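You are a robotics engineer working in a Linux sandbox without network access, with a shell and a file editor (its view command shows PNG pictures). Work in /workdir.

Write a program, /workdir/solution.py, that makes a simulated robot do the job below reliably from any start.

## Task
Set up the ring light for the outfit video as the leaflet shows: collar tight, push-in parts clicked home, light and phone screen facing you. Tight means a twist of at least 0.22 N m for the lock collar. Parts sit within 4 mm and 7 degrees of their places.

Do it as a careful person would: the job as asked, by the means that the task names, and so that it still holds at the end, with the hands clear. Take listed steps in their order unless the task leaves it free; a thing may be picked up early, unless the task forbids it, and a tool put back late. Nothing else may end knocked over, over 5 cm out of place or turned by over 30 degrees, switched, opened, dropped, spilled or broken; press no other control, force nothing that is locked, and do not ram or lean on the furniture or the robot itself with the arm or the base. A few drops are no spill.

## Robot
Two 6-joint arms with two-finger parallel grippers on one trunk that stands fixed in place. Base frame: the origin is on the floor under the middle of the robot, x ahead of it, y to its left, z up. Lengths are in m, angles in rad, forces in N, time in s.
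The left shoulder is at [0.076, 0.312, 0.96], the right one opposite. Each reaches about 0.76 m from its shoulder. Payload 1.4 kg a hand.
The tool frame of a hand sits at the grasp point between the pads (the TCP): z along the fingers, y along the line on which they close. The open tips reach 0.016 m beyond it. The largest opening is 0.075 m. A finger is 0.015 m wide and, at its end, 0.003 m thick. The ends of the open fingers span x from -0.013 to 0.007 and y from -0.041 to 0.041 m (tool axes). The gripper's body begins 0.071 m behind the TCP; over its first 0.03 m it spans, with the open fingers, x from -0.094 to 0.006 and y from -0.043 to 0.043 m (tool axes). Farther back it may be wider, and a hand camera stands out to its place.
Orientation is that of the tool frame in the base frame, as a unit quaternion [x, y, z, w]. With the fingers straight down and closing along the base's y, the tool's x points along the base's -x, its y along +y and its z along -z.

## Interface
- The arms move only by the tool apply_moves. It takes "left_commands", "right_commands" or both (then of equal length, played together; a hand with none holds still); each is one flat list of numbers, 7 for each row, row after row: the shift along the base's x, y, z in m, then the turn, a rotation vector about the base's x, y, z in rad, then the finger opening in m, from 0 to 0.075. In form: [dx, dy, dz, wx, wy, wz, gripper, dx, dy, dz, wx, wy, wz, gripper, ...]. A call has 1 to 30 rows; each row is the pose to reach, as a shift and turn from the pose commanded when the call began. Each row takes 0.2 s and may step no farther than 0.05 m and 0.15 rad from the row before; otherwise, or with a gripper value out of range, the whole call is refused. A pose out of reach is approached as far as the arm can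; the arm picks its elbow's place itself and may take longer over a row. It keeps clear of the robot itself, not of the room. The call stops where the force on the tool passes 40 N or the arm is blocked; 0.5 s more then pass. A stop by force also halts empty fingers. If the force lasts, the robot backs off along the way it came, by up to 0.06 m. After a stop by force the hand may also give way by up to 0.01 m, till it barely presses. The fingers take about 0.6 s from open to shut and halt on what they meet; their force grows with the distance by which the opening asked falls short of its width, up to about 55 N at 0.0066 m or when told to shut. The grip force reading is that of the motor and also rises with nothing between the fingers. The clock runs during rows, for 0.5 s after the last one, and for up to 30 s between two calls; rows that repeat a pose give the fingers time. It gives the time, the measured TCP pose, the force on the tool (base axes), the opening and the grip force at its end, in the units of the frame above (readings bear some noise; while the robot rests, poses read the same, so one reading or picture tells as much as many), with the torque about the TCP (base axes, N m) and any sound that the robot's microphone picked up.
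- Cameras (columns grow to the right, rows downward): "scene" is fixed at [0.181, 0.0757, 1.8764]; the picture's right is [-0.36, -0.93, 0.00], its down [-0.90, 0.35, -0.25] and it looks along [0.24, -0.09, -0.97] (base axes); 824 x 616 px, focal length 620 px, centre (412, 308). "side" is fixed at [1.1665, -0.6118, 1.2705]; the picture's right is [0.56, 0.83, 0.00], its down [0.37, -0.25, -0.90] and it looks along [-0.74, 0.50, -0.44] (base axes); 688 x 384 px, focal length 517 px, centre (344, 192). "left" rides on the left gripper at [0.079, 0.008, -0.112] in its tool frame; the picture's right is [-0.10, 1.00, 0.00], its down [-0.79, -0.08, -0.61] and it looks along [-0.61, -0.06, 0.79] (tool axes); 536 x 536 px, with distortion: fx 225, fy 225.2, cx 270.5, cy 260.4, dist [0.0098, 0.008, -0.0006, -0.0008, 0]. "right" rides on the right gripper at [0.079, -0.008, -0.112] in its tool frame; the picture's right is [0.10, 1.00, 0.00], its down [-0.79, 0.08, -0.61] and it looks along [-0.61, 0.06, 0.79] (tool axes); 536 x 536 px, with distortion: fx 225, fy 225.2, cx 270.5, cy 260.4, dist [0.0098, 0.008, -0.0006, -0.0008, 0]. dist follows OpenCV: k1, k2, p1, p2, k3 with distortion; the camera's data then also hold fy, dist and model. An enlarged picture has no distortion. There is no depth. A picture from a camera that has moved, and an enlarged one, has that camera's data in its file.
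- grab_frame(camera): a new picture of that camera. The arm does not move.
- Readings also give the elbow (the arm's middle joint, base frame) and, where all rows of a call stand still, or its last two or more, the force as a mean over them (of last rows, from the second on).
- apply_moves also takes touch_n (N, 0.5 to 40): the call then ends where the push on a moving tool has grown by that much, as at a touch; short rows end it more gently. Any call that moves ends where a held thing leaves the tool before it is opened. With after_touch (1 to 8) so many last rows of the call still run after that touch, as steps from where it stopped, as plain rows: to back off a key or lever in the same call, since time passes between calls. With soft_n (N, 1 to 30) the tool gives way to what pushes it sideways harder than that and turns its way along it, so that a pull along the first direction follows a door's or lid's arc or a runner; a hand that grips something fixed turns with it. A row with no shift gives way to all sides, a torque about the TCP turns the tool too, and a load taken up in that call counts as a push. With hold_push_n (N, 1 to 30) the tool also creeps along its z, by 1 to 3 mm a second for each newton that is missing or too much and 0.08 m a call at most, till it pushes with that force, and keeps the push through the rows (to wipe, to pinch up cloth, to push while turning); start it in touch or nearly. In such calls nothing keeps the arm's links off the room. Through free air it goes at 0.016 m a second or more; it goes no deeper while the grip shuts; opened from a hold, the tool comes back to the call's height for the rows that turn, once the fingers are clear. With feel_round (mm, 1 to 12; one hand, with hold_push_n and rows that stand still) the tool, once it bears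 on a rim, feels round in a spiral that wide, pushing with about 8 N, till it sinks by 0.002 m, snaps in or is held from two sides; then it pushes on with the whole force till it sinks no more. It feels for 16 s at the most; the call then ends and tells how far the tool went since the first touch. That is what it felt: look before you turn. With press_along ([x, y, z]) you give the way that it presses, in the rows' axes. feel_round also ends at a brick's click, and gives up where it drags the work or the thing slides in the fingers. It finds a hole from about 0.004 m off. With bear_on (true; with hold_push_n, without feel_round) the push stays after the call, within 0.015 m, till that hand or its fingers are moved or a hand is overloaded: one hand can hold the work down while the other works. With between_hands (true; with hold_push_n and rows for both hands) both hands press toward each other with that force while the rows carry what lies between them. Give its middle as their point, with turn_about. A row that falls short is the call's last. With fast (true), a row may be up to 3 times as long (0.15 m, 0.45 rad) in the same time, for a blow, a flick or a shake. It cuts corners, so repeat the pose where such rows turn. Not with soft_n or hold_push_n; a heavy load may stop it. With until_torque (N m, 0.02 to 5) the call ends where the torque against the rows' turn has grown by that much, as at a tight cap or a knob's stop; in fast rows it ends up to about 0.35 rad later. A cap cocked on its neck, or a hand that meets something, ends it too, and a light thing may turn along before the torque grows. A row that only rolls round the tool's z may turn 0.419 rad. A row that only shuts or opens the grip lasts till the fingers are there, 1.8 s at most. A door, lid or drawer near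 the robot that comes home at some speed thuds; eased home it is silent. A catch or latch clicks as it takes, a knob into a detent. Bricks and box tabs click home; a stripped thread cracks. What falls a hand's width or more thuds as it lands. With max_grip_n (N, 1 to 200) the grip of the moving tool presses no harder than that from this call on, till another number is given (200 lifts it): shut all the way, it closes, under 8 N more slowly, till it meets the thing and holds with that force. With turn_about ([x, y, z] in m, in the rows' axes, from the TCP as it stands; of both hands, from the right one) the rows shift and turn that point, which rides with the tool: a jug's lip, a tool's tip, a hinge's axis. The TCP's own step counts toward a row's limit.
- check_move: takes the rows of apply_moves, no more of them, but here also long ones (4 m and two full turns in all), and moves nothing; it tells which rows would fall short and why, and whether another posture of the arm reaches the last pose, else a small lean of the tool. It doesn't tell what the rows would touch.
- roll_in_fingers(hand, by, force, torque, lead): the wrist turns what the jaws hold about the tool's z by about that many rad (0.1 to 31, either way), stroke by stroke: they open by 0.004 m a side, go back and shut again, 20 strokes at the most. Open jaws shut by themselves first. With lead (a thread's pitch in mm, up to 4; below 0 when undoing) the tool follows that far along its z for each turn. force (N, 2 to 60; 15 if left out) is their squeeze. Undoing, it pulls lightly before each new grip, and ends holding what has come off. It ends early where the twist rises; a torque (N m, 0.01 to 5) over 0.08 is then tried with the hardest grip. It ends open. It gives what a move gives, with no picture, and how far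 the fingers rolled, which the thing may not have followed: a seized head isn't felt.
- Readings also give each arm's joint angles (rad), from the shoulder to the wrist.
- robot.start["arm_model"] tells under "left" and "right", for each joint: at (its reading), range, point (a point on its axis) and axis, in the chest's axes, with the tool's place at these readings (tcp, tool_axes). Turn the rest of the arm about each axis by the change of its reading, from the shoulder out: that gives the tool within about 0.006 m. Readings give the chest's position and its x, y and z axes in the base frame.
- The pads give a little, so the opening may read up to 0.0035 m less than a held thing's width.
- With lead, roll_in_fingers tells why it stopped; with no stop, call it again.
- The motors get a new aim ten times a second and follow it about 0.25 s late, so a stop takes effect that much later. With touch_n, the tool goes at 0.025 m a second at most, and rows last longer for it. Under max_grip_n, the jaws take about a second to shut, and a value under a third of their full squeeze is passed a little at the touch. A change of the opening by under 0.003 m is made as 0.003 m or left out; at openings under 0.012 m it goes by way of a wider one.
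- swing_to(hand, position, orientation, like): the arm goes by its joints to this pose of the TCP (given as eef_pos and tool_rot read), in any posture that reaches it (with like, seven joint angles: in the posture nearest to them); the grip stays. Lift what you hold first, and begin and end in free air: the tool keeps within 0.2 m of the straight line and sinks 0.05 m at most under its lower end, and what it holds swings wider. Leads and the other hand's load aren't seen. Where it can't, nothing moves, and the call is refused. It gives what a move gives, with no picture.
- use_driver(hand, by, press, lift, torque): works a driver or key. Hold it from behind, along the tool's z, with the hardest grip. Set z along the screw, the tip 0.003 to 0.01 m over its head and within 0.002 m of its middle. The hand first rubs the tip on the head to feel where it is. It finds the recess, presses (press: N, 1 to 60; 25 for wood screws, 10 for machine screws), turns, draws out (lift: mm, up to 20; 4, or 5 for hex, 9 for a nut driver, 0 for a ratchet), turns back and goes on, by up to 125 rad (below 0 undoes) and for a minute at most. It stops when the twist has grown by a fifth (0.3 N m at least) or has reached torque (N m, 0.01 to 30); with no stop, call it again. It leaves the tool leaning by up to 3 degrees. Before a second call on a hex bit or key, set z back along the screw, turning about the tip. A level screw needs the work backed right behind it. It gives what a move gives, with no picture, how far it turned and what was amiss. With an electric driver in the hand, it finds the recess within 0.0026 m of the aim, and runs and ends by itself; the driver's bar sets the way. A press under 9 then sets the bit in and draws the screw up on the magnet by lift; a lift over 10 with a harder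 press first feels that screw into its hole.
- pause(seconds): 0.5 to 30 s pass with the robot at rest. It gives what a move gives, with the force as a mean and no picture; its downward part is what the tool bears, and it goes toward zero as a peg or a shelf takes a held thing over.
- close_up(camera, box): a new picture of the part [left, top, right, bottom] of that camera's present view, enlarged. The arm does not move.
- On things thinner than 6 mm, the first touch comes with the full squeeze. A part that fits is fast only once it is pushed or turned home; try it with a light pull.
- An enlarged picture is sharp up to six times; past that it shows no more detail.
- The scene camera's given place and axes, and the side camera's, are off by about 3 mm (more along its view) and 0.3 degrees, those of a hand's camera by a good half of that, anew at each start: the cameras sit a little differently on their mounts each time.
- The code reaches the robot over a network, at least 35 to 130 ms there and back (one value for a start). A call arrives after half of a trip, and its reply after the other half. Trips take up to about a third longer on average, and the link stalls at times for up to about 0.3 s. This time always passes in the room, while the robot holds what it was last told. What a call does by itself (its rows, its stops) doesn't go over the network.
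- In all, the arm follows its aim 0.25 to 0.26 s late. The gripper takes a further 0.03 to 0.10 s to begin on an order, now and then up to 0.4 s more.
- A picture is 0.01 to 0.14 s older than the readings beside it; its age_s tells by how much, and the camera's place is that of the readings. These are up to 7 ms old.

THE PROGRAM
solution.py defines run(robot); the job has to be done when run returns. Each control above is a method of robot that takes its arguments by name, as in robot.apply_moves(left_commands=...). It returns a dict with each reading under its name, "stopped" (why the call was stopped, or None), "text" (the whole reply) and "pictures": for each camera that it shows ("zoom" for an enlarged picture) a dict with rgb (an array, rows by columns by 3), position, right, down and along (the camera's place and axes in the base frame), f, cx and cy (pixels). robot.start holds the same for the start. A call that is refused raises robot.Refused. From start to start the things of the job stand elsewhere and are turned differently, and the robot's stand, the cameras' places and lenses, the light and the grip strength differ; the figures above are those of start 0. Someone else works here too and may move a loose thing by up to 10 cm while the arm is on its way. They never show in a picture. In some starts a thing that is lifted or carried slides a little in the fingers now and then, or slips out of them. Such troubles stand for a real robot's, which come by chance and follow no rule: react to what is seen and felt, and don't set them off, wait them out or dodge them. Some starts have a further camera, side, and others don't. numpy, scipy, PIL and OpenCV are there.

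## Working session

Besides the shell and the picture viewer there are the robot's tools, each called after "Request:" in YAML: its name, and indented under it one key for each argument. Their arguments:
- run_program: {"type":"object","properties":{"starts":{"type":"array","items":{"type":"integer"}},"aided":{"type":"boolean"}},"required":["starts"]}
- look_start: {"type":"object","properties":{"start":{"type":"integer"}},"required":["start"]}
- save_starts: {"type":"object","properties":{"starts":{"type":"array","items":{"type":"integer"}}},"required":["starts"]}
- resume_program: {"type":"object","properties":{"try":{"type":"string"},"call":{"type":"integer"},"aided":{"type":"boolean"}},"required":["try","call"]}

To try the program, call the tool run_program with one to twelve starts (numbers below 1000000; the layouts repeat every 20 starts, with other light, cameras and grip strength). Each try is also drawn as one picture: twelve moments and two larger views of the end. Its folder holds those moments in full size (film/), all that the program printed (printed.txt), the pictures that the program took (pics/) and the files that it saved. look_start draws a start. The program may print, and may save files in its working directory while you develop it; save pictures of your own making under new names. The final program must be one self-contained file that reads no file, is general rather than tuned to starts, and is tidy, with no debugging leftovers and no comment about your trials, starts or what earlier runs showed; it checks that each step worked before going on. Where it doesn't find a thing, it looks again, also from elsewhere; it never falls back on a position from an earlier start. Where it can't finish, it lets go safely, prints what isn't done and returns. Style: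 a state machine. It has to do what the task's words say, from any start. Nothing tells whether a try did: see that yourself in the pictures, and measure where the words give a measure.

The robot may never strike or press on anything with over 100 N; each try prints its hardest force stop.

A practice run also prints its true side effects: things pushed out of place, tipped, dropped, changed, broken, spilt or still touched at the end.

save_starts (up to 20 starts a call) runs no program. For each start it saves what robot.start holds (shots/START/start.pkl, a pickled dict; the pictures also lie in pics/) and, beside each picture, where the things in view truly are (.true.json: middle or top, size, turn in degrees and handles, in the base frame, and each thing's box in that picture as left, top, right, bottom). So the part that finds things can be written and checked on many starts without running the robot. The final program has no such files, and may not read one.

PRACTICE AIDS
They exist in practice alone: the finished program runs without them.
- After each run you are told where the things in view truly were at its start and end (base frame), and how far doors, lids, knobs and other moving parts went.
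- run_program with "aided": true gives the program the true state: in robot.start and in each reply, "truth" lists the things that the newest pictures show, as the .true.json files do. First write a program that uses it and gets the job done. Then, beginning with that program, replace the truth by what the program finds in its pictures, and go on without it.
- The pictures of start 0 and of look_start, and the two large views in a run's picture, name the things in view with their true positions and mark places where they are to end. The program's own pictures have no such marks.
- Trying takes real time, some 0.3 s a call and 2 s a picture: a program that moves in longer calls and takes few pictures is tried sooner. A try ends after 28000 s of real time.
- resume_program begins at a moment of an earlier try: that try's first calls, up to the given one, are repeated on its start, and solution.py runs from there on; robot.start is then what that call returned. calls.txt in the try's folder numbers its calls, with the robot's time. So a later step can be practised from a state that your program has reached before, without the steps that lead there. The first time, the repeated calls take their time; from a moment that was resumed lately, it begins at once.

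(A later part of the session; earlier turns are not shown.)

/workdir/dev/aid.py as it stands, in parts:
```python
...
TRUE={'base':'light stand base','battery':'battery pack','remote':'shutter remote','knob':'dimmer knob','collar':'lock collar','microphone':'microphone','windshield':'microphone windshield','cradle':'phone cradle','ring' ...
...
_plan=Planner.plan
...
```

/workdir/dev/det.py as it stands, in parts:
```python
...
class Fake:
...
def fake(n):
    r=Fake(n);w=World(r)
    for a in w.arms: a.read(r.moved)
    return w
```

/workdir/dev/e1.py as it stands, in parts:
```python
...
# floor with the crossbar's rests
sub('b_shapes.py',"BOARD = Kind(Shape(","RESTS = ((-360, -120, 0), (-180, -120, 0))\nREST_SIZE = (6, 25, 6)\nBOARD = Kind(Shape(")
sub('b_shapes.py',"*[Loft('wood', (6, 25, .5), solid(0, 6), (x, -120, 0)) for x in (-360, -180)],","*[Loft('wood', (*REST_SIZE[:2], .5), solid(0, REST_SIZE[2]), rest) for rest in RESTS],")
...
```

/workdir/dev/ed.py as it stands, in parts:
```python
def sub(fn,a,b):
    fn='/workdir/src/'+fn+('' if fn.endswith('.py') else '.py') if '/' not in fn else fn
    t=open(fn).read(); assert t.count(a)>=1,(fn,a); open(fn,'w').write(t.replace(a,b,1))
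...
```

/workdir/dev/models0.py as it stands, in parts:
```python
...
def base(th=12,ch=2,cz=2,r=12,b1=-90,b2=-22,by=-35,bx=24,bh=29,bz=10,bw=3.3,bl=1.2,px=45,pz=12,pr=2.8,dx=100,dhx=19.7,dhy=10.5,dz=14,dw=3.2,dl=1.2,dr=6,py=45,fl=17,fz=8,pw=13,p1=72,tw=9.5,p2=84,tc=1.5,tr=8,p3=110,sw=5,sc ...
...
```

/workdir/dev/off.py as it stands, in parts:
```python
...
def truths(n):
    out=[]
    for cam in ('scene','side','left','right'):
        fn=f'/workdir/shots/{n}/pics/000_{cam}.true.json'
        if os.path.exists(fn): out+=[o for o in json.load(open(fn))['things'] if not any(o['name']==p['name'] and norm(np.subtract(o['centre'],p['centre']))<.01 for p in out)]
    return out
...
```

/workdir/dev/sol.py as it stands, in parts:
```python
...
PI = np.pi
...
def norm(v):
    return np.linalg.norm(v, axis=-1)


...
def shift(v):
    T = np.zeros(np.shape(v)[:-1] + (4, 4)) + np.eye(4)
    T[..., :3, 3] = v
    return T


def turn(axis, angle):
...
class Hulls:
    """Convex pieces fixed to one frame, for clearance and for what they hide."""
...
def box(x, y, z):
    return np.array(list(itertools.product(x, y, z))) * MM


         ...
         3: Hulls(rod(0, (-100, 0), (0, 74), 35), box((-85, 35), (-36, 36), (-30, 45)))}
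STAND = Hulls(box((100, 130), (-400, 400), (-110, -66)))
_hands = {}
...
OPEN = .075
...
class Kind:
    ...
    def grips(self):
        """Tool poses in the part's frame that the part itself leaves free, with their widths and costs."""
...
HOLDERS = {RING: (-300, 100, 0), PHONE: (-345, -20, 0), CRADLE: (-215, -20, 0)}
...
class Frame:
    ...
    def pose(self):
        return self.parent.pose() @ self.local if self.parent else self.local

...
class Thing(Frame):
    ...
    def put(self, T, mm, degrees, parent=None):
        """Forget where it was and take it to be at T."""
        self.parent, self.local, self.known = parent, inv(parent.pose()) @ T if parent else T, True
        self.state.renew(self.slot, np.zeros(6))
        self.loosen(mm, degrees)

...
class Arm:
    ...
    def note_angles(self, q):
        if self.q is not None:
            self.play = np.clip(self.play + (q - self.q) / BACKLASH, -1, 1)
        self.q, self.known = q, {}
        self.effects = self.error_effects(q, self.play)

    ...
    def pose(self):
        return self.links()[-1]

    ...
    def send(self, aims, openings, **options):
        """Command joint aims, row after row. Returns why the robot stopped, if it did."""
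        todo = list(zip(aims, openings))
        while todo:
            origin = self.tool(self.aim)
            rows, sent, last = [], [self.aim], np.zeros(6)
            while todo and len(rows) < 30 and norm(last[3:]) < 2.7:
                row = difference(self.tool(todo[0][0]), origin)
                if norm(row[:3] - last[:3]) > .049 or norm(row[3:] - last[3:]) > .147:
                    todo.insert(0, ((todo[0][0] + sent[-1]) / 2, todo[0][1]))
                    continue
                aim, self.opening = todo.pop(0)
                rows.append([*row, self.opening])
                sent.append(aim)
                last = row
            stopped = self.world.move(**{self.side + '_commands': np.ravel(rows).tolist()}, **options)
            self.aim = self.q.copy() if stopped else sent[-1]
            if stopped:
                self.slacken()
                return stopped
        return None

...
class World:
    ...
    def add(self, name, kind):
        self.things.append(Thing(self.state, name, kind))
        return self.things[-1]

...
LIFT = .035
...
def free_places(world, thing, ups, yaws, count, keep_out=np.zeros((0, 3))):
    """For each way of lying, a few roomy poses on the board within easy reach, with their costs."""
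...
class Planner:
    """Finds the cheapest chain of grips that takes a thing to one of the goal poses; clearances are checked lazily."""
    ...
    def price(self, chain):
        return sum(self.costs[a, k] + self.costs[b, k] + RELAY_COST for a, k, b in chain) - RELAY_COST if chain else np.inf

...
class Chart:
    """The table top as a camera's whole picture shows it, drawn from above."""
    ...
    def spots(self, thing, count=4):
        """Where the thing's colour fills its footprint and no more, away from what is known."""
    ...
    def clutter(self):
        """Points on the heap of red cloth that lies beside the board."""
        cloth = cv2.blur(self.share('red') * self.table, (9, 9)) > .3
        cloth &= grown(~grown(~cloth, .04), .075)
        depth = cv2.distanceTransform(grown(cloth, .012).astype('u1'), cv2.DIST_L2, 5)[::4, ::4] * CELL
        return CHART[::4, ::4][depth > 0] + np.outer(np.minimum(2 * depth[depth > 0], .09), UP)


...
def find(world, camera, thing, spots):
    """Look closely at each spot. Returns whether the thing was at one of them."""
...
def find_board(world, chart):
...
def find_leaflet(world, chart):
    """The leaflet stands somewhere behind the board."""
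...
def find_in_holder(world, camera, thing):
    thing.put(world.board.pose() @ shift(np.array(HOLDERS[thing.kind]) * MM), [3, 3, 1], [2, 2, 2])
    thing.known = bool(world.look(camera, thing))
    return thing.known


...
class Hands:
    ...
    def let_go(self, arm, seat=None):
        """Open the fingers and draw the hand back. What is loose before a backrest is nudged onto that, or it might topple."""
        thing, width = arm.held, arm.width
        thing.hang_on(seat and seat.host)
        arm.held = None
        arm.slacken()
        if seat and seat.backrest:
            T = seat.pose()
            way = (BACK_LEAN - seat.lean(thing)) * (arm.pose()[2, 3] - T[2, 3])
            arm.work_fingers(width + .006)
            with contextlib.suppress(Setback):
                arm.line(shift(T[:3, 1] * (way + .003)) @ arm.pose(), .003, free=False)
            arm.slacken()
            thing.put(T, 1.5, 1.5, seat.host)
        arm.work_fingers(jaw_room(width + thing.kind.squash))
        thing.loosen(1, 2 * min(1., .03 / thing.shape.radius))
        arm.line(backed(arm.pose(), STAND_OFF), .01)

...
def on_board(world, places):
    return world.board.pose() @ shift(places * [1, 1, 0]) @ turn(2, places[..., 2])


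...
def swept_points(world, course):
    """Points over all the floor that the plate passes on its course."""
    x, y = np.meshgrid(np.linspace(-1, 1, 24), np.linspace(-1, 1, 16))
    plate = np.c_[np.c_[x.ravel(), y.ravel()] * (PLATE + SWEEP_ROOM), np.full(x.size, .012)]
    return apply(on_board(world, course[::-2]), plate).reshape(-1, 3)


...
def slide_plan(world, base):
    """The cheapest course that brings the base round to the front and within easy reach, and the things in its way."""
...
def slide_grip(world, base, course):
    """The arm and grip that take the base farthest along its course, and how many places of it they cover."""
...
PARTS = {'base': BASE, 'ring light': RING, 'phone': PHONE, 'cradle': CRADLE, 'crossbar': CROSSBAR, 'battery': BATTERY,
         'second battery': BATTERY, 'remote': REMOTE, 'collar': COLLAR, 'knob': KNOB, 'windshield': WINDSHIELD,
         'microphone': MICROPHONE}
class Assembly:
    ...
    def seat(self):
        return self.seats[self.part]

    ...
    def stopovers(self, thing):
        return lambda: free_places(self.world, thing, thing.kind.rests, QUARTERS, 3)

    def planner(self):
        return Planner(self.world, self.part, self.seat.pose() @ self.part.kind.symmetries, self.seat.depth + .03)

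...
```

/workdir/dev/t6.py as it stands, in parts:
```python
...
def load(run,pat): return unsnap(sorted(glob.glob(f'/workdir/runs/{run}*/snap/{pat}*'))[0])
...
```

```bash
cd /workdir/dev; cat off.py t17.py top.py t6.py ed.py build.py
```

```text
"""offline world from the truth files (no robot)"""
from aid import *
import json
class Stub:
    def __init__(s,n): s.start=pickle.load(open(f'/workdir/shots/{n}/start.pkl','rb'));s.n=0
def truths(n):
    out=[]
    for cam in ('scene','side','left','right'):
        fn=f'/workdir/shots/{n}/pics/000_{cam}.true.json'
        if os.path.exists(fn): out+=[o for o in json.load(open(fn))['things'] if not any(o['name']==p['name'] and norm(np.subtract(o['centre'],p['centre']))<.01 for p in out)]
    return out
def offline(n):
    w=World(Stub(n));tr=truths(n);T={}
    for a in w.arms: a.note_angles(a.home.copy())
    b=[o for o in tr if o['name'] in('phone','ring light')][0];w.board.put(shift([*b['centre'][:2],.729])@turn(2,np.radians(b['yaw']))@shift([.345,.02,0] if b['name']=='phone' else [.3,-.1,0]),1,.1);B=w.board.pose()
    if not any(o['name']=='leaflet' for o in tr): tr.append(dict(name='leaflet',centre=apply(B,np.array([-.02,.3,0])),yaw=b['yaw']))
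    for o in tr:
        if o['name']=='floral shorts': w.fixtures.append(Hulls(np.array([[*c[:2],z] for c in o['corners']+o['own_corners'] for z in(.72,o['top_z'])])).cloud)
        if o['name']=='leaflet': w.fixtures.append(Hulls(apply(shift([*o['centre'][:2],.72])@turn(2,np.radians(o['yaw'])),np.array([(x,y,z) for x in(-.2,.2) for y,z in((-.085,0),(.02,.26),(.04,.26),(.085,0))]))).cloud)
        m=[k for k,v in TRUE.items() if v==o['name'] and k!='board']
        if not m: continue
        m=m[0];k=KINDS[m];name='second battery' if m in T else m;t=T[name]=w.add(name,k);R=turn(2,np.radians(o['yaw']))
        if o['tilt']>50: R=R@turn(0,PI/2)
        t.put(shift(o['centre'])@R@shift(-k.shape.middle),1,1)
    for name,p in (('ring',(-.3,.1,0)),('phone',(-.345,-.02,0)),('cradle',(-.215,-.02,0))):
        if name not in T: T[name]=w.add(name,KINDS[name]);T[name].put(B@shift(p),1,1)
    return w,T
from top import *
import sys
ims=[]
for n in range(20):
    w,T=offline(n);base=T['base'];out=f'{n} ';t=time.process_time();ex=[]
    try:
      for it in range(8):
        course,block=slide_plan(w,base)
        if not block: break
        thing=block[0];thing.bother+=3;ex.append((apply(thing.pose(),thing.shape.cloud),(255,100,255)))
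        try:
            lying = max(thing.kind.rests, key=lambda up: thing.pose()[2, :3] @ up)
            places,costs=free_places(w,thing,[lying],np.arange(24)*PI/12,2,swept_points(w,course))
            P=Planner(w,thing,places,LIFT,costs);leg=Planner.plan.__globals__['_plan'](P,lambda: free_places(w,thing,thing.kind.rests,QUARTERS,3))
            out+=f'{thing.name}({len(places)},{P.price(P.chain):.0f},{len(P.chain)}) ';thing.put(places[leg.goal] if leg.stopover is None else leg.stopover,1,1)
        except Setback as e: out+=f'[{e}] '
      out+=f'{course[0]*[1e3,1e3,57]} -> {course[-1]*1e3} cost {working_cost(w,course[-1:])}'
      ex.append((swept_points(w,course),(0,220,0)))
      while len(course)>1:
            leg,cut=slide_grip(w,base,course);out+=f' | {leg.arm.side} {cut}';course=course[cut-1:];base.put(on_board(w,course[0]),1,1)
    except Setback as e: out+=str(e)
    print(out,'cpu%.1f'%(time.process_time()-t),flush=True);ims.append(draw(w,ex,str(n),S=440))
sheet(ims,4)
from t6 import *
def draw(w,extra=(),text='',S=800):
    im=np.full((int(.56*S),int(1.1*S),3),255,'u1');back=inv(w.board.pose())
    def px(p): l=apply(back,p);return np.c_[(l[:,0]+.55)*S,(.33-l[:,1])*S].astype(int)
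    def dots(p,c):
        u=px(p);u=u[((u>=0)&(u<im.shape[1::-1])).all(1)];im[u[:,1],u[:,0]]=c
    for p,c in extra: dots(p,c)
    for f in w.fixtures: dots(f,(160,160,160))
    for t in w.things:
        if t.known: dots(apply(t.pose(),t.shape.cloud),(0,0,0) if t.kind.loose else (120,120,120))
    for t in w.things:
        if t.known and t.kind.loose: cv2.putText(im,t.name[:4],tuple(px(t.middle()[None])[0]),0,.4,(200,0,0),1)
    for a in w.arms:
        for r in (.4,.5): cv2.circle(im,tuple(px(a.shoulder[None])[0]),int(r*S),(0,200,200),1)
    cv2.putText(im,text,(4,16),0,.55,(0,0,200),1);return im
def sheet(ims,cols=2):
    ims=ims+[ims[0]*0]*(-len(ims)%cols);cv2.imwrite('/workdir/v/a.png',np.vstack([np.hstack(ims[i:i+cols]) for i in range(0,len(ims),cols)]))
from off import *
import glob
def load(run,pat): return unsnap(sorted(glob.glob(f'/workdir/runs/{run}*/snap/{pat}*'))[0])
if __name__=='__main__':
    for n in ('s0044','s0046','s0064','s0066'):
        w=load('012_start1',n)[0];print(n,w.right.q,w.left.q)
    A,_=load('012_start0','r0302');w=A.world;p=A.part;seat=A.seat
    P=Planner(w,p,seat.pose()@p.kind.symmetries,seat.depth+.03);print(p.pose(),(inv(w.board.pose())@p.pose())[:3,3],np.isfinite(P.costs).sum(1),len(P.grips))
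    for c in np.flatnonzero(np.isfinite(P.costs[0])): P.check(0,c)
    print(np.isfinite(P.costs[0]).sum(),P.costs[0].min())
    for c in np.flatnonzero(np.isfinite(P.costs[1])): P.check(1,c)
    print(np.isfinite(P.costs[1]).sum(),P.costs[1].min())
def moves(run):
    f=open(glob.glob(f'/workdir/runs/{run}*/moves.pkl')[0],'rb');L=[]
    while True:
        try: L.append(pickle.load(f))
        except EOFError: return L
def sub(fn,a,b):
    fn='/workdir/src/'+fn+('' if fn.endswith('.py') else '.py') if '/' not in fn else fn
    t=open(fn).read(); assert t.count(a)>=1,(fn,a); open(fn,'w').write(t.replace(a,b,1))
def span(fn,a,b,new):
    """replace from a up to (not including) b ; b=None: to the end"""
    fn='/workdir/src/'+fn+('' if fn.endswith('.py') else '.py') if '/' not in fn else fn
    t=open(fn).read();i=t.index(a);j=t.index(b,i+1) if b else len(t);open(fn,'w').write(t[:i]+new+t[j:])
"""join src/*.py -> dev/sol.py ; with an argument also write solution.py (final, or src + aid + dev/<name>.py); build.py xN RUN CALL: resume from that snapshot"""
import glob,sys
t='\n\n'.join(open(f).read() for f in sorted(glob.glob('/workdir/src/*.py')))
open('/workdir/dev/sol.py','w').write(t+'\nlog=print\n')
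if len(sys.argv)>1:
    if sys.argv[1]=='final': open('/workdir/solution.py','w').write(t)
    else:
        strip=lambda s:''.join(l for l in s.splitlines(True) if not l.startswith(('from sol import','from aid import')))
        res=None
        if len(sys.argv)>3: res=(glob.glob(f'/workdir/runs/{sys.argv[2]}*/snap/r{int(sys.argv[3]):04d}*')[0],int(sys.argv[3]));print(res)
        open('/workdir/solution.py','w').write(t+'\n\n'+strip(open('/workdir/dev/aid.py').read())+f'\n\nRESUME={res!r}\n'+strip(open(f'/workdir/dev/{sys.argv[1]}.py').read()))
```

```bash
cd /workdir; cat src/g_find.py
```

```text
# ---------------------------------------------------------------------------------------------------------------------
# Finding things: colour tells where to look, the fit of the model's edges tells what is there and how it lies

CELL = .003
CHART = np.stack(np.meshgrid(np.arange(.1, 1., CELL), np.arange(-.9, .8, CELL), TABLE_HEIGHT + .018), -1)[:, :, 0]
USUAL_FELT = np.array([.02, -.05, 0])
SEARCH_SPOTS = ((.3, 0, 0), (.22, .18, 0), (.46, 0, 0), (.25, -.14, 0), (0, -.05, 0), (-.28, -.1, 0), (-.25, .1, 0))
GLARE = 265
SURE_FIND = 1.
FAIR_FIND = .8

# Tones against the felt's (log of red over green, of blue over green, of brightness): mean and spread
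PALETTE = {'felt': ((0, 0, 0), (.03, .04, .2)), 'wood': ((.1, -.13, .15), (.04, .06, .3)),
           'white': ((-.06, .08, .45), (.05, .06, .25)), 'black': ((-.07, .12, -.4), (.05, .07, .2)),
           'grey': ((-.09, .14, -.05), (.05, .06, .35)), 'copper': ((.18, -.03, .1), (.07, .07, .5)),
           'yellow': ((.11, -.65, -.1), (.08, .22, .4)), 'blue': ((-.32, .44, 0), (.14, .18, .4)),
           'red': ((.68, .08, -.3), (.22, .1, .4)), 'pink': ((.46, .23, 0), (.15, .1, .4))}


def tones(rgb):
    red, green, blue = np.moveaxis(np.log(rgb), -1, 0)
    return np.stack([red - green, blue - green, (red + green + blue) / 3], -1)


def likeness(tone, colour, slack=ORIGIN):
    mean, spread = PALETTE[colour]
    return np.exp(-.5 * (((tone - mean) / np.add(spread, slack)) ** 2).sum(-1))


def grown(mask, distance):
    return cv2.distanceTransform((~mask).astype('u1'), cv2.DIST_L2, 5) <= distance / CELL


def contrast(field, inner, outer):
    """At each cell, the field's mean over the inner mask less its mean over the outer one."""
    return cv2.filter2D(field.astype('f4'), -1, (inner / inner.sum() - outer / outer.sum()).astype('f4'), borderType=cv2.BORDER_CONSTANT)


def lying_turns(kind, ups, step):
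    """The rotations of a part that lies with one of these directions upward."""
    turns = []
    for up in ups:
        yaws = np.arange(0, 2 * PI / (kind.turns if abs(up[2]) == 1 else 1) - .01, step)
        if kind.turns != 2 or (up[0], up[1]) >= (0, 0):
            turns += list(turn(2, yaws[:1] if kind.round and abs(up[2]) == 1 else yaws) @ upright(up))
    return np.array(turns)


def leaning_ups(kind):
    """Directions that may be upward in a part that leans on something."""
    ups = [(1, 0, z) for z in (-2, -.5, .5, 2)] if kind.round else itertools.product((-1, 0, 1), repeat=3)
    return [unit(np.array(up)) for up in ups if np.count_nonzero(up) > 1]


class Chart:
    """The table top as a camera's whole picture shows it, drawn from above."""

    def __init__(self, world, camera):
        self.world, self.view = world, world.enlarge(camera, [0, 0, *camera.picture['rgb'].shape[1::-1]])
        pixels = self.view.project(CHART)[0]
        self.inside = ((pixels > 0) & (pixels < self.view.size)).all(-1)
        self.tones = tones(self.view.sample(pixels))

    def board_poses(self):
        """Where a patch of felt of the board's size has wood round it, the likeliest first."""
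        warmth = self.tones[..., 0] - self.tones[..., 1]
        warmth = (warmth - np.median(warmth[self.inside & (abs(CHART[..., 0] - .55) < .2)])).clip(-.15, .15) * self.inside
        cells, offers = np.stack(np.meshgrid(*[np.arange(-170, 171) * CELL] * 2, 0), -1)[:, :, 0], []
        for yaw in np.radians(np.arange(-110, -69, 2)):
            beyond = (abs(cells @ turn(2, yaw)[:3, :2]) - BOARD.shape.high[:2]).max(-1)
            score = contrast(warmth, abs(beyond - .018) < .012, abs(beyond + .022) < .012)
            spot = CHART[np.unravel_index(score.argmax(), score.shape)]
            offers.append((score.max(), shift([*spot[:2], TABLE_HEIGHT + BOARD_HEIGHT]) @ turn(2, yaw)))
        return [T for _, T in sorted(offers, key=lambda offer: -offer[0])]

    def share(self, colour):
        """For each cell, how surely it has this colour and not the floor's."""
        felt = self.inside & (abs(apply(inv(self.world.board.pose()), CHART)[..., :2]) < BOARD.shape.high[:2] - .02).all(-1)
        tone = self.tones - np.median(self.tones[felt if felt.any() else self.inside], 0)
        own = likeness(tone, colour)
        return self.inside * own / (own + likeness(tone, 'felt') + likeness(tone, 'wood') + .05)

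    @cached_property
    def table(self):
        """The cells that lie within the outline of the wooden top."""
        local = apply(inv(self.world.board.pose()), CHART)[..., :2]
        wood = (cv2.blur(self.share('wood'), (3, 3)) > .35) & (abs(local - [0, .06]) < [.75, .31]).all(-1)
        cells = np.argwhere(wood | (abs(local) < BOARD.shape.high[:2]).all(-1))[:, ::-1].astype('i4')
        return cv2.fillConvexPoly(np.zeros(wood.shape, 'u1'), cv2.convexHull(cells), 1)

    def spots(self, thing, count=4):
        """Where the thing's colour fills its footprint and no more, away from what is known."""
        shape, share = thing.shape, self.share(thing.shape.lofts[0].colour)
        cells = np.nonzero(share * self.table > .05)
        below = CHART[cells] + .012 * unit(CHART[cells] - self.view.T[:3, 3])
        for screen, T in self.world.screens(self.view.camera, thing, False):
            share[cells] *= 1 - .75 * screen.hides(T, self.view.T[:3, 3], below)
        half, score = int(shape.radius / CELL) + 8, 0
        for T in lying_turns(thing.kind, thing.kind.rests, np.clip(.012 / shape.radius, PI / 36, PI / 6)):
            if heading(T) >= 0:
                foot = np.zeros((2 * half + 1,) * 2, bool)
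                foot[tuple((apply(T, shape.cloud - shape.middle)[:, 1::-1] / CELL + half + .5).astype(int).T)] = True
                foot = ~grown(~grown(foot, .006), .006)
                score = np.maximum(score, contrast(share, foot, grown(foot, .018) & ~grown(foot, .006)))
        score *= self.table
        least = max(.12, .55 * score.max())
        for _ in range(count):
            spot = CHART[np.unravel_index(score.argmax(), score.shape)]
            if score.max() > least:
                log('    spot', thing.name, (spot * 1e3).round(), '%.2f' % score.max())
                yield spot
            score[norm(CHART - spot) < min(shape.radius, .04)] = 0

    def clutter(self):
        """Points on the heap of red cloth that lies beside the board."""
        cloth = cv2.blur(self.share('red') * self.table, (9, 9)) > .3
        cloth &= grown(~grown(~cloth, .04), .075)
        depth = cv2.distanceTransform(grown(cloth, .012).astype('u1'), cv2.DIST_L2, 5)[::4, ::4] * CELL
        return CHART[::4, ::4][depth > 0] + np.outer(np.minimum(2 * depth[depth > 0], .09), UP)


def agreement(view, shape, T, screens):
    """How well the picture's colours bear out the shape at T."""
    corners = view.project(apply(T, shape.hulls.corners))[0].clip(0, view.size)
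    pixels = np.stack(np.meshgrid(*np.linspace(corners.min(0), corners.max(0), 70).T), -1).reshape(-1, 2)
    eye, rays = view.T[:3, 3], view.rays(pixels)
    first, lofts = shape.cast(apply(inv(T), eye), apply(inv(T), eye + rays))
    hit = np.flatnonzero(lofts >= 0)
    for screen, place in screens:
        hit = hit[~screen.hides(place, eye, eye + rays[hit] * first[hit, None])]
    rgb, colours = view.sample(pixels[None])[0, hit], np.array([loft.colour for loft in shape.lofts])[lofts[hit]]
    marks = [np.maximum(likeness(tones(rgb) - USUAL_FELT, colour, [.05, .06, np.inf]), .7 * (rgb.max(1) > GLARE))[colours == colour]
             for colour in set(colours)]
    return sum(np.sqrt(len(mark)) * mark.mean() for mark in marks) / (1 + sum(np.sqrt(len(mark)) for mark in marks))


def best_guise(view, kind, fits, screens):
    """The fit that explains most edges and colours, among these and the foremost turned end for end, with its mark."""
    shape, fits = kind.shape, list(filter(None, fits))
    if not fits:
        return 0, None
    length = np.median([fit.outline.count * fit.outline.step for fit in fits])

    def evidence(fit):
        return (fit.merit - .35) * fit.outline.count * fit.outline.step / length + .05 * fit.T[2, 2] ** 3

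    fits = sorted(fits, key=evidence)[-4:]
    for fit, axis in itertools.product(fits[-1:], range(1 if kind.round else 3)):
        T = fit.T @ twist(np.r_[ORIGIN, PI * np.eye(3)[axis]], shape.middle)
        fits.append(refine(view, shape, T, T, shape.spread(3, T), screens, max(2, 2 * fit.outline.scale)))
    marks = [(.6 * agreement(view, shape, fit.T, screens), fit) for fit in filter(None, fits)]
    log('      guises', *['%.2f/%.2f/%.2f/%.0f' % (mark, fit.merit, evidence(fit), np.degrees(np.arccos(fit.T[2, 2]))) for mark, fit in marks])
    colour, fit = max(marks, key=lambda mark: mark[0] + evidence(mark[1]))
    return colour + fit.merit - .6 * max(0, .8 - fit.outline.count / fit.outline.unscreened), fit


def recognise(world, view, thing, spot, ups):
    """The best fit of a part that lies about a spot with one of these directions upward, and its mark."""
    shape, starts, eye = thing.shape, [], view.T[:3, 3]
    screens = world.screens(view.camera, thing, False)
    turns = lying_turns(thing.kind, ups, np.clip(.012 / shape.radius, PI / 36, PI / 12))
    for T in resting(world, shape, shift(spot) @ turns @ shift(-shape.middle)):
        rise = apply(T, shape.middle)[2] - spot[2]
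        T = shift((spot - eye) * rise / (spot - eye)[2] * [1, 1, 0]) @ T
        outline = Outline(view, shape, T, (), 120)
        if outline.count >= FEW_POINTS:
            move, score = outline.slide(14 * outline.scale)
            a, b = view.rays(view.project(apply(T, shape.middle))[0] + [[0, 0], move])
            starts.append((score, shift((b / b[2] - a / a[2]) * (spot[2] + rise - eye[2])) @ T))
    blur = np.clip(.08 * shape.radius * view.f / norm(spot - eye), 3, 12)
    starts = [T for _, T in sorted(starts, key=lambda start: -start[0])[:10]] + [thing.pose()] * thing.known
    fits = [refine(view, shape, T, T, shape.spread(5, T), screens, blur) for T in starts]
    others = [other.middle() for other in world.things if other.known and other is not thing and other.kind.loose]
    fits = [fit for fit in filter(None, fits) if all(norm(apply(fit.T, shape.middle) - middle) > .015 for middle in others)]
    return best_guise(view, thing.kind, fits, screens)


def find(world, camera, thing, spots):
    """Look closely at each spot. Returns whether the thing was at one of them."""
    best, views = (FAIR_FIND, None), []
    for spot in spots:
        view = world.picture(camera, spot + box(*[(-1, 1)] * 3) * thing.shape.radius / MM)
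        if view:
            views.append((recognise(world, view, thing, spot, thing.kind.rests), view, spot))
            best = max(best, views[-1][0], key=lambda mark: mark[0])
        if best[0] > SURE_FIND:
            break
    for _, view, spot in views[:2 * (best[0] <= SURE_FIND and thing.shape.radius < .1)]:
        best = max(best, recognise(world, view, thing, spot, leaning_ups(thing.kind)), key=lambda mark: mark[0])
    thing.known, thing.examined = bool(best[1]), False
    if thing.known:
        thing.put(best[1].T, 5, 0)
        thing.jolt(5)
        thing.known = bool(world.sight(best[1].outline.view, thing))
        rest = resting(world, thing.shape, thing.pose())
        if abs(rest - thing.pose()).max() < .012:
            thing.tie(world.board, rest, [np.inf, np.inf, 2.5], np.inf)
    return thing.known


def look_at_board(world, camera):
    halves = [apply(world.board.pose(), box(x, (-170, 170), (0,))) for x in ((-445, 0), (0, 445))]
    return any([world.look(camera, world.board, focus=half) for half in halves])


def find_board(world, chart):
    for T in chart.board_poses()[:3]:
        world.board.put(T, [6, 6, .5], [.05, .05, 1])
        if world.sight(chart.view, world.board) and look_at_board(world, chart.view.camera):
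            return True
    world.board.known = False
    return False


def find_leaflet(world, chart):
    """The leaflet stands somewhere behind the board."""
    leaflet, fits = world.leaflet, []
    for x in np.arange(-.2, .21, .1):
        leaflet.put(world.board.pose() @ shift([x, .21, -BOARD_HEIGHT]), [15, 35, .5], [.1, .1, 3])
        fits.append(world.fit(chart.view, leaflet))
    fit = max(filter(None, fits), key=lambda fit: fit.quality, default=None)
    leaflet.known = bool(fit) and fit.quality > GOOD_FIT
    if leaflet.known:
        leaflet.put(resting(world, leaflet.shape, fit.T), 5, 1)
    return leaflet.known


def find_in_holder(world, camera, thing):
    thing.put(world.board.pose() @ shift(np.array(HOLDERS[thing.kind]) * MM), [3, 3, 1], [2, 2, 2])
    thing.known = bool(world.look(camera, thing))
    return thing.known


def find_room(world):
    """Find the board and what stands round it, with a hand's camera if the scene camera doesn't show it."""
    for arm in (None, *world.arms):
        if arm:
            world.visit(arm.shoulder * [0, .5, 0] + [.5, 0, TABLE_HEIGHT], .4, lambda ways, _: 4 * ways[:, 2])
        chart = Chart(world, arm.camera if arm else world.scene)
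        if find_board(world, chart):
            find_leaflet(world, chart)
            world.fixtures.append(chart.clutter())
            return
    raise Setback('no camera finds the board')


def seek(world, camera, things):
    """Look with one camera for those of the things that aren't known. Returns those that stay missing."""
    missing = [thing for thing in things if not thing.known]
    chart = Chart(world, camera) if missing else None
    if missing and not world.leaflet.known:
        find_leaflet(world, chart)
    return [thing for thing in missing if not (thing.kind in HOLDERS and find_in_holder(world, camera, thing)
                                               or find(world, camera, thing, chart.spots(thing)))]


def something_moved(world, things):
    """Whether any of the things has gone from its place; its colour in one picture tells which to look at closely."""
    view = world.picture(world.scene, np.concatenate([world.corners(thing) for thing in things]))
    for thing in things:
        if view and agreement(view, thing.shape, thing.pose(), world.screens(world.scene, thing)) < .55 and world.misses(thing, 2):
            thing.known = False
    return not all(thing.known for thing in things)


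def examine(world, thing):
    """Make sure from near by how a part lies. The remote is viewed from where its button should be, until that is seen."""
    for _ in range(0 if thing.examined else 2):
        T = thing.pose()

        def liking(ways, _):
            if thing.kind is REMOTE:
                return -4 * np.minimum(ways @ T[:3, 1], .7)
            return 3 * (ways[:, 2] + .75) ** 2 + (thing.kind is WINDSHIELD) * -1.5 * np.minimum(ways @ T[:3, 2], .5)

        arm = world.visit(thing.middle(), .16 + thing.shape.radius / 2, liking)
        if not arm:
            return
        if not find(world, arm.camera, thing, [thing.middle()]):
            raise Setback(f'the {thing.name} is not where it was')
        front = -thing.pose()[:3, 1]
        thing.examined = thing.kind is not REMOTE or unit(arm.camera.pose()[:3, 3] - thing.middle()) @ front > .25
        if thing.examined or front[2] < -.8:
            return
```

```bash
cd /workdir/dev; cat t13.py; cat > /tmp/e.py <<'EOF'
from ed import *
sub('d_arm',"rows.append([*row, self.opening])","rows.append([*row, min(self.opening, OPEN)])")
sub('h_work',"        if seat and seat.backrest:\n","        if seat and seat.backrest and width < .02:\n")
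sub('b_shapes',"STAND = Hulls(box((100, 130), (-400, 400), (-110, -66)))","STAND = Hulls(box((130, 178), (-440, 440), (-176, -96)))")
EOF
PYTHONPATH=. python /tmp/e.py; python build.py; grep -n "self.opening" ../src/*.py | head -30
```

```text
from det import *
import aid,sol,sys
VERB='-v' in sys.argv
if not VERB: aid.log=sol.log=lambda *a:None
rows=[]
for n in [int(a) for a in sys.argv[1:] if a.isdigit()] or range(20,40):
    w=fake(n);tr=w.robot.truth;t0=time.process_time()
    c=Chart(w,w.scene);find_board(w,c);find_leaflet(w,c);ims=[];s='';off=None
    for name in ('base','ring','phone','cradle','crossbar','battery','second battery','remote','collar','knob','windshield','microphone'):
        t=w.add(name,KINDS[name.split()[-1]]);k=w.robot.shots
        ok=find_in_holder(w,w.scene,t) if t.kind in HOLDERS else find(w,w.scene,t,c.spots(t))
        if not ok: s+=f' {name[:4]}:MISS';ims.append(np.zeros((130,130,3),'u1'));continue
        o=true_of(w,t);e=(t.middle()-o['centre'])*1e3
        if off is None: off=e*[1,1,0]
        k=w.robot.shots-k
        v=w.picture(w.scene,w.corners(t));f=w.fit(v,t);g=agreement(v,t.shape,t.pose(),w.screens(w.scene,t))
        tilt=np.degrees(np.arccos(t.pose()[2,2]));dy=(np.degrees(heading(t.pose()))-o['yaw']+180/t.kind.turns)%(360/t.kind.turns)-180/t.kind.turns
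        s+=f' {name[:4]}:{(f.quality if f else 0)*100:.0f}/{g*100:.0f}'+(f'[{k}x]' if k>1 else '')+(f'(e{(e-off).round().astype(int).tolist()})'.replace(' ','') if norm(e-off)>5 else '')+(f'(t{tilt:.0f}:{o["tilt"]:.0f})' if abs(tilt-o['tilt'])>8 else '')+(f'(y{dy:.0f})' if abs(dy)>8 else '')
        im=overlay(v,f);uv=v.project(w.corners(t))[0];m=(uv.min(0)+uv.max(0))/2;r=np.ptp(uv,axis=0).max()*.55
        ims.append(cv2.resize(cv2.getRectSubPix(im,(int(2*r),)*2,tuple(m)),(130,130),interpolation=cv2.INTER_AREA))
    print(n,s,'cpu%.0f'%(time.process_time()-t0),flush=True);rows.append(np.hstack(ims))
cv2.imwrite('../v/%s.jpg'%('b' if '-b' in sys.argv else 'a'),np.vstack(rows)[:,:,::-1],[cv2.IMWRITE_JPEG_QUALITY,92])
../src/d_arm.py:38:        self.aim, self.opening = self.q.copy(), OPEN
../src/d_arm.py:127:                aim, self.opening = todo.pop(0)
../src/d_arm.py:128:                rows.append([*row, min(self.opening, OPEN)])
../src/d_arm.py:161:        stopped = self.send(aims, [self.opening if opening is None else opening] * len(aims), **options)
../src/d_arm.py:216:        return self.send([self.q + self.give(self.q, NO_WRENCH)] * 3, [self.opening, opening, opening], **options)
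```

```bash
cd /workdir/dev; cat det.py; cat > t20.py <<'EOF'
"""detect offline on 20..39 and pickle the worlds -> worlds/N.pkl"""
from det import *
import aid,sol,sys
aid.log=sol.log=lambda *a:None
os.makedirs('/workdir/dev/worlds',exist_ok=True)
for n in [int(a) for a in sys.argv[1:]]:
    w=fake(n);c=Chart(w,w.scene);find_board(w,c);find_leaflet(w,c);out=dict(board=w.board.pose(),leaflet=w.leaflet.pose(),clutter=c.clutter())
    for name,k in PARTS.items():
        t=w.add(name,k)
        ok=find_in_holder(w,w.scene,t) if t.kind in HOLDERS else find(w,w.scene,t,c.spots(t))
        out[name]=t.pose() if ok else None
    pickle.dump(out,open(f'/workdir/dev/worlds/{n}.pkl','wb'));print(n,[k for k,v in out.items() if v is None],flush=True)
EOF
export OMP_NUM_THREADS=1; (python t20.py $(seq 20 29) > /tmp/a.txt 2>&1 &) ; time python t20.py $(seq 30 39); sleep 5; cat /tmp/a.txt
```

```text
"""offline scene camera from the saved tiles"""
from aid import *
import glob
class Fake:
    def __init__(s,n):
        d=pickle.load(open(glob.glob(f'/workdir/runs/02[56]_start{n}/tiles.pkl')[0],'rb'));s.n=0;s.truth=d['truth']
        P=[dict(p,rgb=cv2.imdecode(p['rgb'],1)) for p in d['pics']];s.whole=W=P[0]
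        s.start=d['start'];s.moved=d['moved'];s.big=np.zeros((616*3,824*3,3),'u1');s.shots=0
        s.big[:]=cv2.resize(W['rgb'],None,fx=3,fy=3)
        for p in P[1:]:
            k=3*W['f']/p['f'];M=np.array([[k,0,3*W['cx']-k*p['cx']+(k-1)/2],[0,k,3*W['cy']-k*p['cy']+(k-1)/2]])
            cv2.warpAffine(p['rgb'],M,s.big.shape[1::-1],s.big,cv2.INTER_CUBIC,cv2.BORDER_TRANSPARENT)
    def close_up(s,camera,box):
        if camera!='scene': raise Setback('offline')
        s.shots+=1;W=s.whole;z=824/(box[2]-box[0])
        if z<1.01: return dict(pictures=dict(zoom=W))
        k=z/3;M=np.array([[k,0,-z*box[0]+(k-1)/2],[0,k,-z*box[1]+(k-1)/2]])
        return dict(pictures=dict(zoom=dict(W,rgb=cv2.warpAffine(s.big,M,(824,616),flags=cv2.INTER_CUBIC),f=W['f']*z,cx=(W['cx']-box[0])*z,cy=(W['cy']-box[1])*z)))
def fake(n):
    r=Fake(n);w=World(r)
    for a in w.arms: a.read(r.moved)
    return w
30 []
31 []
32 []
33 []
34 []
35 []
36 []
37 []
38 []
39 []
20 []
21 ['battery', 'second battery']
22 ['knob']
23 []
24 []
25 []
26 []
27 []
28 []
real	2m24.209s
user	2m22.467s
sys	0m0.694s
```

```bash
cd /workdir/dev; cat > t21.py <<'EOF'
"""offline plan of the whole job from detected worlds"""
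from top import *
from det import Fake
import aid,sol,sys
aid.log=sol.log=lambda *a:None
def world(n):
    r=Fake(n);A=Assembly(r);w=A.world;d=pickle.load(open(f'/workdir/dev/worlds/{n}.pkl','rb'))
    for a in w.arms: a.note_angles(a.home.copy())
    w.board.put(d['board'],1,.1);w.leaflet.put(d['leaflet'],1,1);w.fixtures.append(d['clutter']);used=[]
    for name,t in A.parts.items():
        T=d[name]
        if T is None:
            o=[o for o in r.truth+truths(n%20) if o['name']==TRUE[name.split()[-1]] and all(norm(np.subtract(o['centre'],u))>.02 for u in used)][0];used.append(o['centre'])
            T=shift(o['centre'])@turn(2,np.radians(o['yaw']))@turn(0,PI/2*(o['tilt']>50))@shift(-t.shape.middle)
        t.put(T,1,1)
    return A,w
def chain_text(P):
    s=''
    for a,c,b in P.chain:
        k=c%len(P.grips);tl=[np.degrees(np.arccos(np.clip(-(P.poses[i]@P.grips[k])[2,2],-1,1))) for i in (a,b)]
        s+='%s%.0f>%.0f,'%(P.arms[c//len(P.grips)].side[0],*tl)
    return '%.0f:%s'%(P.price(P.chain),s[:-1])
def job(n):
    A,w=world(n);base=A.base;out=f'{n} ';t0=time.process_time()
    try:
        for it in range(8):
            course,block=slide_plan(w,base)
            if not block: break
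            thing=block[0];thing.bother+=3
            try:
                lying = max(thing.kind.rests, key=lambda up: thing.pose()[2, :3] @ up)
                places,costs=free_places(w,thing,[lying],np.arange(24)*PI/12,2,swept_points(w,course))
                P=Planner(w,thing,places,LIFT,costs);leg=aid._plan(P,A.stopovers(thing))
                out+=f'<{thing.name[:4]} {chain_text(P)}> ';thing.put(places[leg.goal] if leg.stopover is None else leg.stopover,1,1)
            except Setback as e: out+=f'[{e}] '
        while len(course)>1:
            leg,cut=slide_grip(w,base,course);out+=f'{leg.arm.side[0]}{cut} ';course=course[cut-1:];base.put(on_board(w,course[0]),1,1)
    except Setback as e: out+=f'[{e}] '
    for part,seat in A.seats.items():
        try:
            P=A.planner();aid._plan(P,A.stopovers(part));out+=f'{part.name[:4]} {chain_text(P)} '
        except Setback as e: out+=f'[{e}] '
        part.put(seat.pose(),1,1,seat.host);A.done.add(part)
    print(out,'cpu%.0f'%(time.process_time()-t0),flush=True)
if __name__=='__main__':
    for n in sys.argv[1:]: job(int(n))
EOF
export OMP_NUM_THREADS=1; (python t21.py $(seq 20 29) > /tmp/a.txt 2>&1 &) ; time python t21.py $(seq 30 39) > /tmp/b.txt 2>&1; sleep 15; cat /tmp/a.txt /tmp/b.txt
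```

```text
20 <seco 1:r1>0> <remo 1:r0>0> r16 batt 2:r1>0 seco 2:r0>0 remo 1:r0>0 knob 4:r20>20 cros 10:r39>40 coll 3:r15>15 crad 2:l30>30 micr 13:r23>75 wind 3:r21>75 ring 3:l54>55 phon 4:l30>30  cpu12
21 r26 batt 2:r0>0 seco 2:r0>0 remo 32:r48>40,r0>0 knob 3:r1>0 cros 9:r22>10 coll 2:r16>15 crad 2:l29>30 micr 7:r11>80 wind 2:r52>40 ring 3:l51>52 phon 2:l40>40  cpu6
22 <cros 31:r13>10> r34 r12 batt 2:r9>10 seco 2:r1>0 remo 1:r10>10 knob 6:r10>10 cros 30:r10>10 coll 2:r15>20 crad 1:l19>20 micr 58:r30>31,r10>80 wind 2:r53>40 ring 2:l40>41 phon 2:l19>20  cpu9
23 <cros 6:l7>0> r23 batt 1:r0>0 seco 1:r13>10 remo 0:r10>10 knob 4:r40>40 cros 45:l0>0,r0>0 coll 3:r0>0 crad 2:l30>30 micr 4:r29>65 wind 4:r16>85 ring 3:l52>52 phon 2:l40>40  cpu7
24 <cros 10:l20>0> r12 batt 2:r1>0 seco 2:r9>10 remo 0:r0>0 knob 6:l34>35 cros 6:l20>20 coll 2:r10>10 crad 1:l10>10 micr 7:r21>70 wind 2:r32>60 ring 2:l41>41 phon 1:l19>20  cpu11
25 <cros 4:l1>0> <seco 1:r1>0> <remo 1:r20>20> <micr 4:r0>0> r12 batt 2:r31>30 seco 2:r0>0 remo 7:r0>0,r10>10 knob 3:r1>0 cros 7:r40>40 coll 2:r12>20 crad 2:l50>50 micr 8:r50>40 wind 2:r50>40 ring 3:l59>59 phon 3:l50>50  cpu9
26 <knob 2:r0>0> r12 [no grip reaches the battery] seco 2:r9>10 remo 0:r1>0 knob 4:r20>20 cros 7:r21>20 coll 2:r6>5 crad 2:l30>30 micr 21:r33>80 wind 3:r17>85 ring 3:l55>55 phon 2:l50>50  cpu9
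27 <batt 1:r1>0> <knob 3:r0>0> l34 batt 2:r0>0 seco 2:r21>20 [no grip reaches the remote] knob 3:r0>0 cros 6:r51>50 coll 3:r20>20 crad 2:l30>30 micr 3:r28>50 [no grip reaches the windshield] ring 3:l54>55 phon 8:l40>40  cpu10
28 l12 batt 2:r9>10 seco 2:r1>0 remo 8:r40>40,r0>0 knob 8:r9>10 cros 4:l21>20 coll 3:r3>10 crad 1:l9>10 micr 18:r29>30,r10>80 wind 3:r52>40 ring 2:l37>37 phon 1:l20>20  cpu13
29 <batt 2:r1>0> <coll 6:r21>35> l37 batt 2:r0>0 seco 2:r1>0 remo 0:r1>0 knob 4:r20>20 cros 12:r50>50 coll 3:r10>10 crad 2:l20>20 micr 5:r11>80 wind 8:r33>80 ring 3:l51>51 phon 3:l40>40  cpu10
30 <cros 8:l10>10> <knob 3:r1>0> r12 batt 2:r40>40 seco 1:r7>10 remo 7:r20>20,r10>10 knob 4:r10>10 cros 16:l0>0,l40>40 coll 2:r0>0 crad 1:l20>20 micr 5:r40>50 wind 1:r32>40 ring 2:l46>46 phon 2:l40>40  cpu16
31 r23 batt 2:r9>10 seco 11:r38>50,r0>0 remo 1:r10>10 knob 3:r30>30 [no grip reaches the crossbar] coll 2:r14>15 crad 1:l9>10 micr 4:r10>80 wind 2:r54>40 ring 2:l40>41 phon 1:l20>20  cpu6
32 <seco 1:r1>0> <knob 2:r5>5> r24 batt 2:r11>10 seco 2:r0>0 remo 2:r50>50 knob 4:r20>20 cros 13:r42>40 coll 2:r10>20 crad 2:l30>30 micr 12:r16>85 wind 2:r42>50 ring 3:l52>52 phon 2:l40>40  cpu10
33 <coll 3:r0>0> l30 batt 1:r1>0 seco 1:r1>0 remo 1:r10>10 knob 2:r15>15 cros 7:l25>20 coll 2:r10>10 crad 1:l10>10 micr 4:r30>60 wind 2:r38>50 ring 2:l40>41 phon 1:l20>20  cpu9
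34 r25 batt 2:r10>10 seco 2:r29>30 remo 3:r19>20 knob 4:r19>20 cros 6:l20>20 coll 2:r14>15 crad 1:l9>10 micr 6:r21>70 wind 2:r51>40 ring 2:l37>37 phon 8:l20>20  cpu7
35 r8 batt 3:r31>30 seco 2:r2>0 remo 8:r30>30,r0>0 knob 4:r21>20 cros 3:r1>0 coll 3:r5>20 crad 2:l31>30 micr 4:r9>80 wind 2:r12>80 ring 3:l55>55 phon 3:l49>50  cpu8
36 <batt 2:r11>10> r31 batt 2:r0>0 seco 2:r1>0 remo 1:r0>0 knob 4:r11>10 cros 13:l21>20 coll 2:r10>10 crad 1:l10>10 micr 4:r9>80 wind 1:r39>30 ring 2:l37>37 phon 1:l19>20  cpu9
37 <batt 1:r1>0> l26 batt 2:r0>0 seco 3:r33>30 remo 1:r40>40 knob 4:r20>20 cros 8:r39>40 coll 21:r51>75 crad 2:l29>30 micr 24:r32>80 wind 3:r49>40 ring 3:l55>55 phon 8:l40>40  cpu6
38 <cros 9:l7>0> <wind 1:r2>0> <micr 4:r1>0> r11 batt 2:r1>0 seco 2:r30>30 remo 13:r60>60,r0>0 knob 14:r3>0,r50>40 cros 4:r30>30 coll 2:r10>10 crad 2:l19>20 micr 11:r16>85 wind 2:r50>40 ring 3:l51>52 phon 1:l40>40  cpu9
39 <wind 2:r21>20> r33 batt 3:r30>30 [no grip reaches the second battery] remo 0:r10>10 knob 4:r20>20 [no grip reaches the crossbar] coll 2:r10>10 crad 2:l29>30 micr 8:r16>85 wind 2:r50>40 ring 3:l55>55 phon 8:l41>40  cpu8
real	1m32.173s
user	1m31.284s
sys	0m0.206s
```

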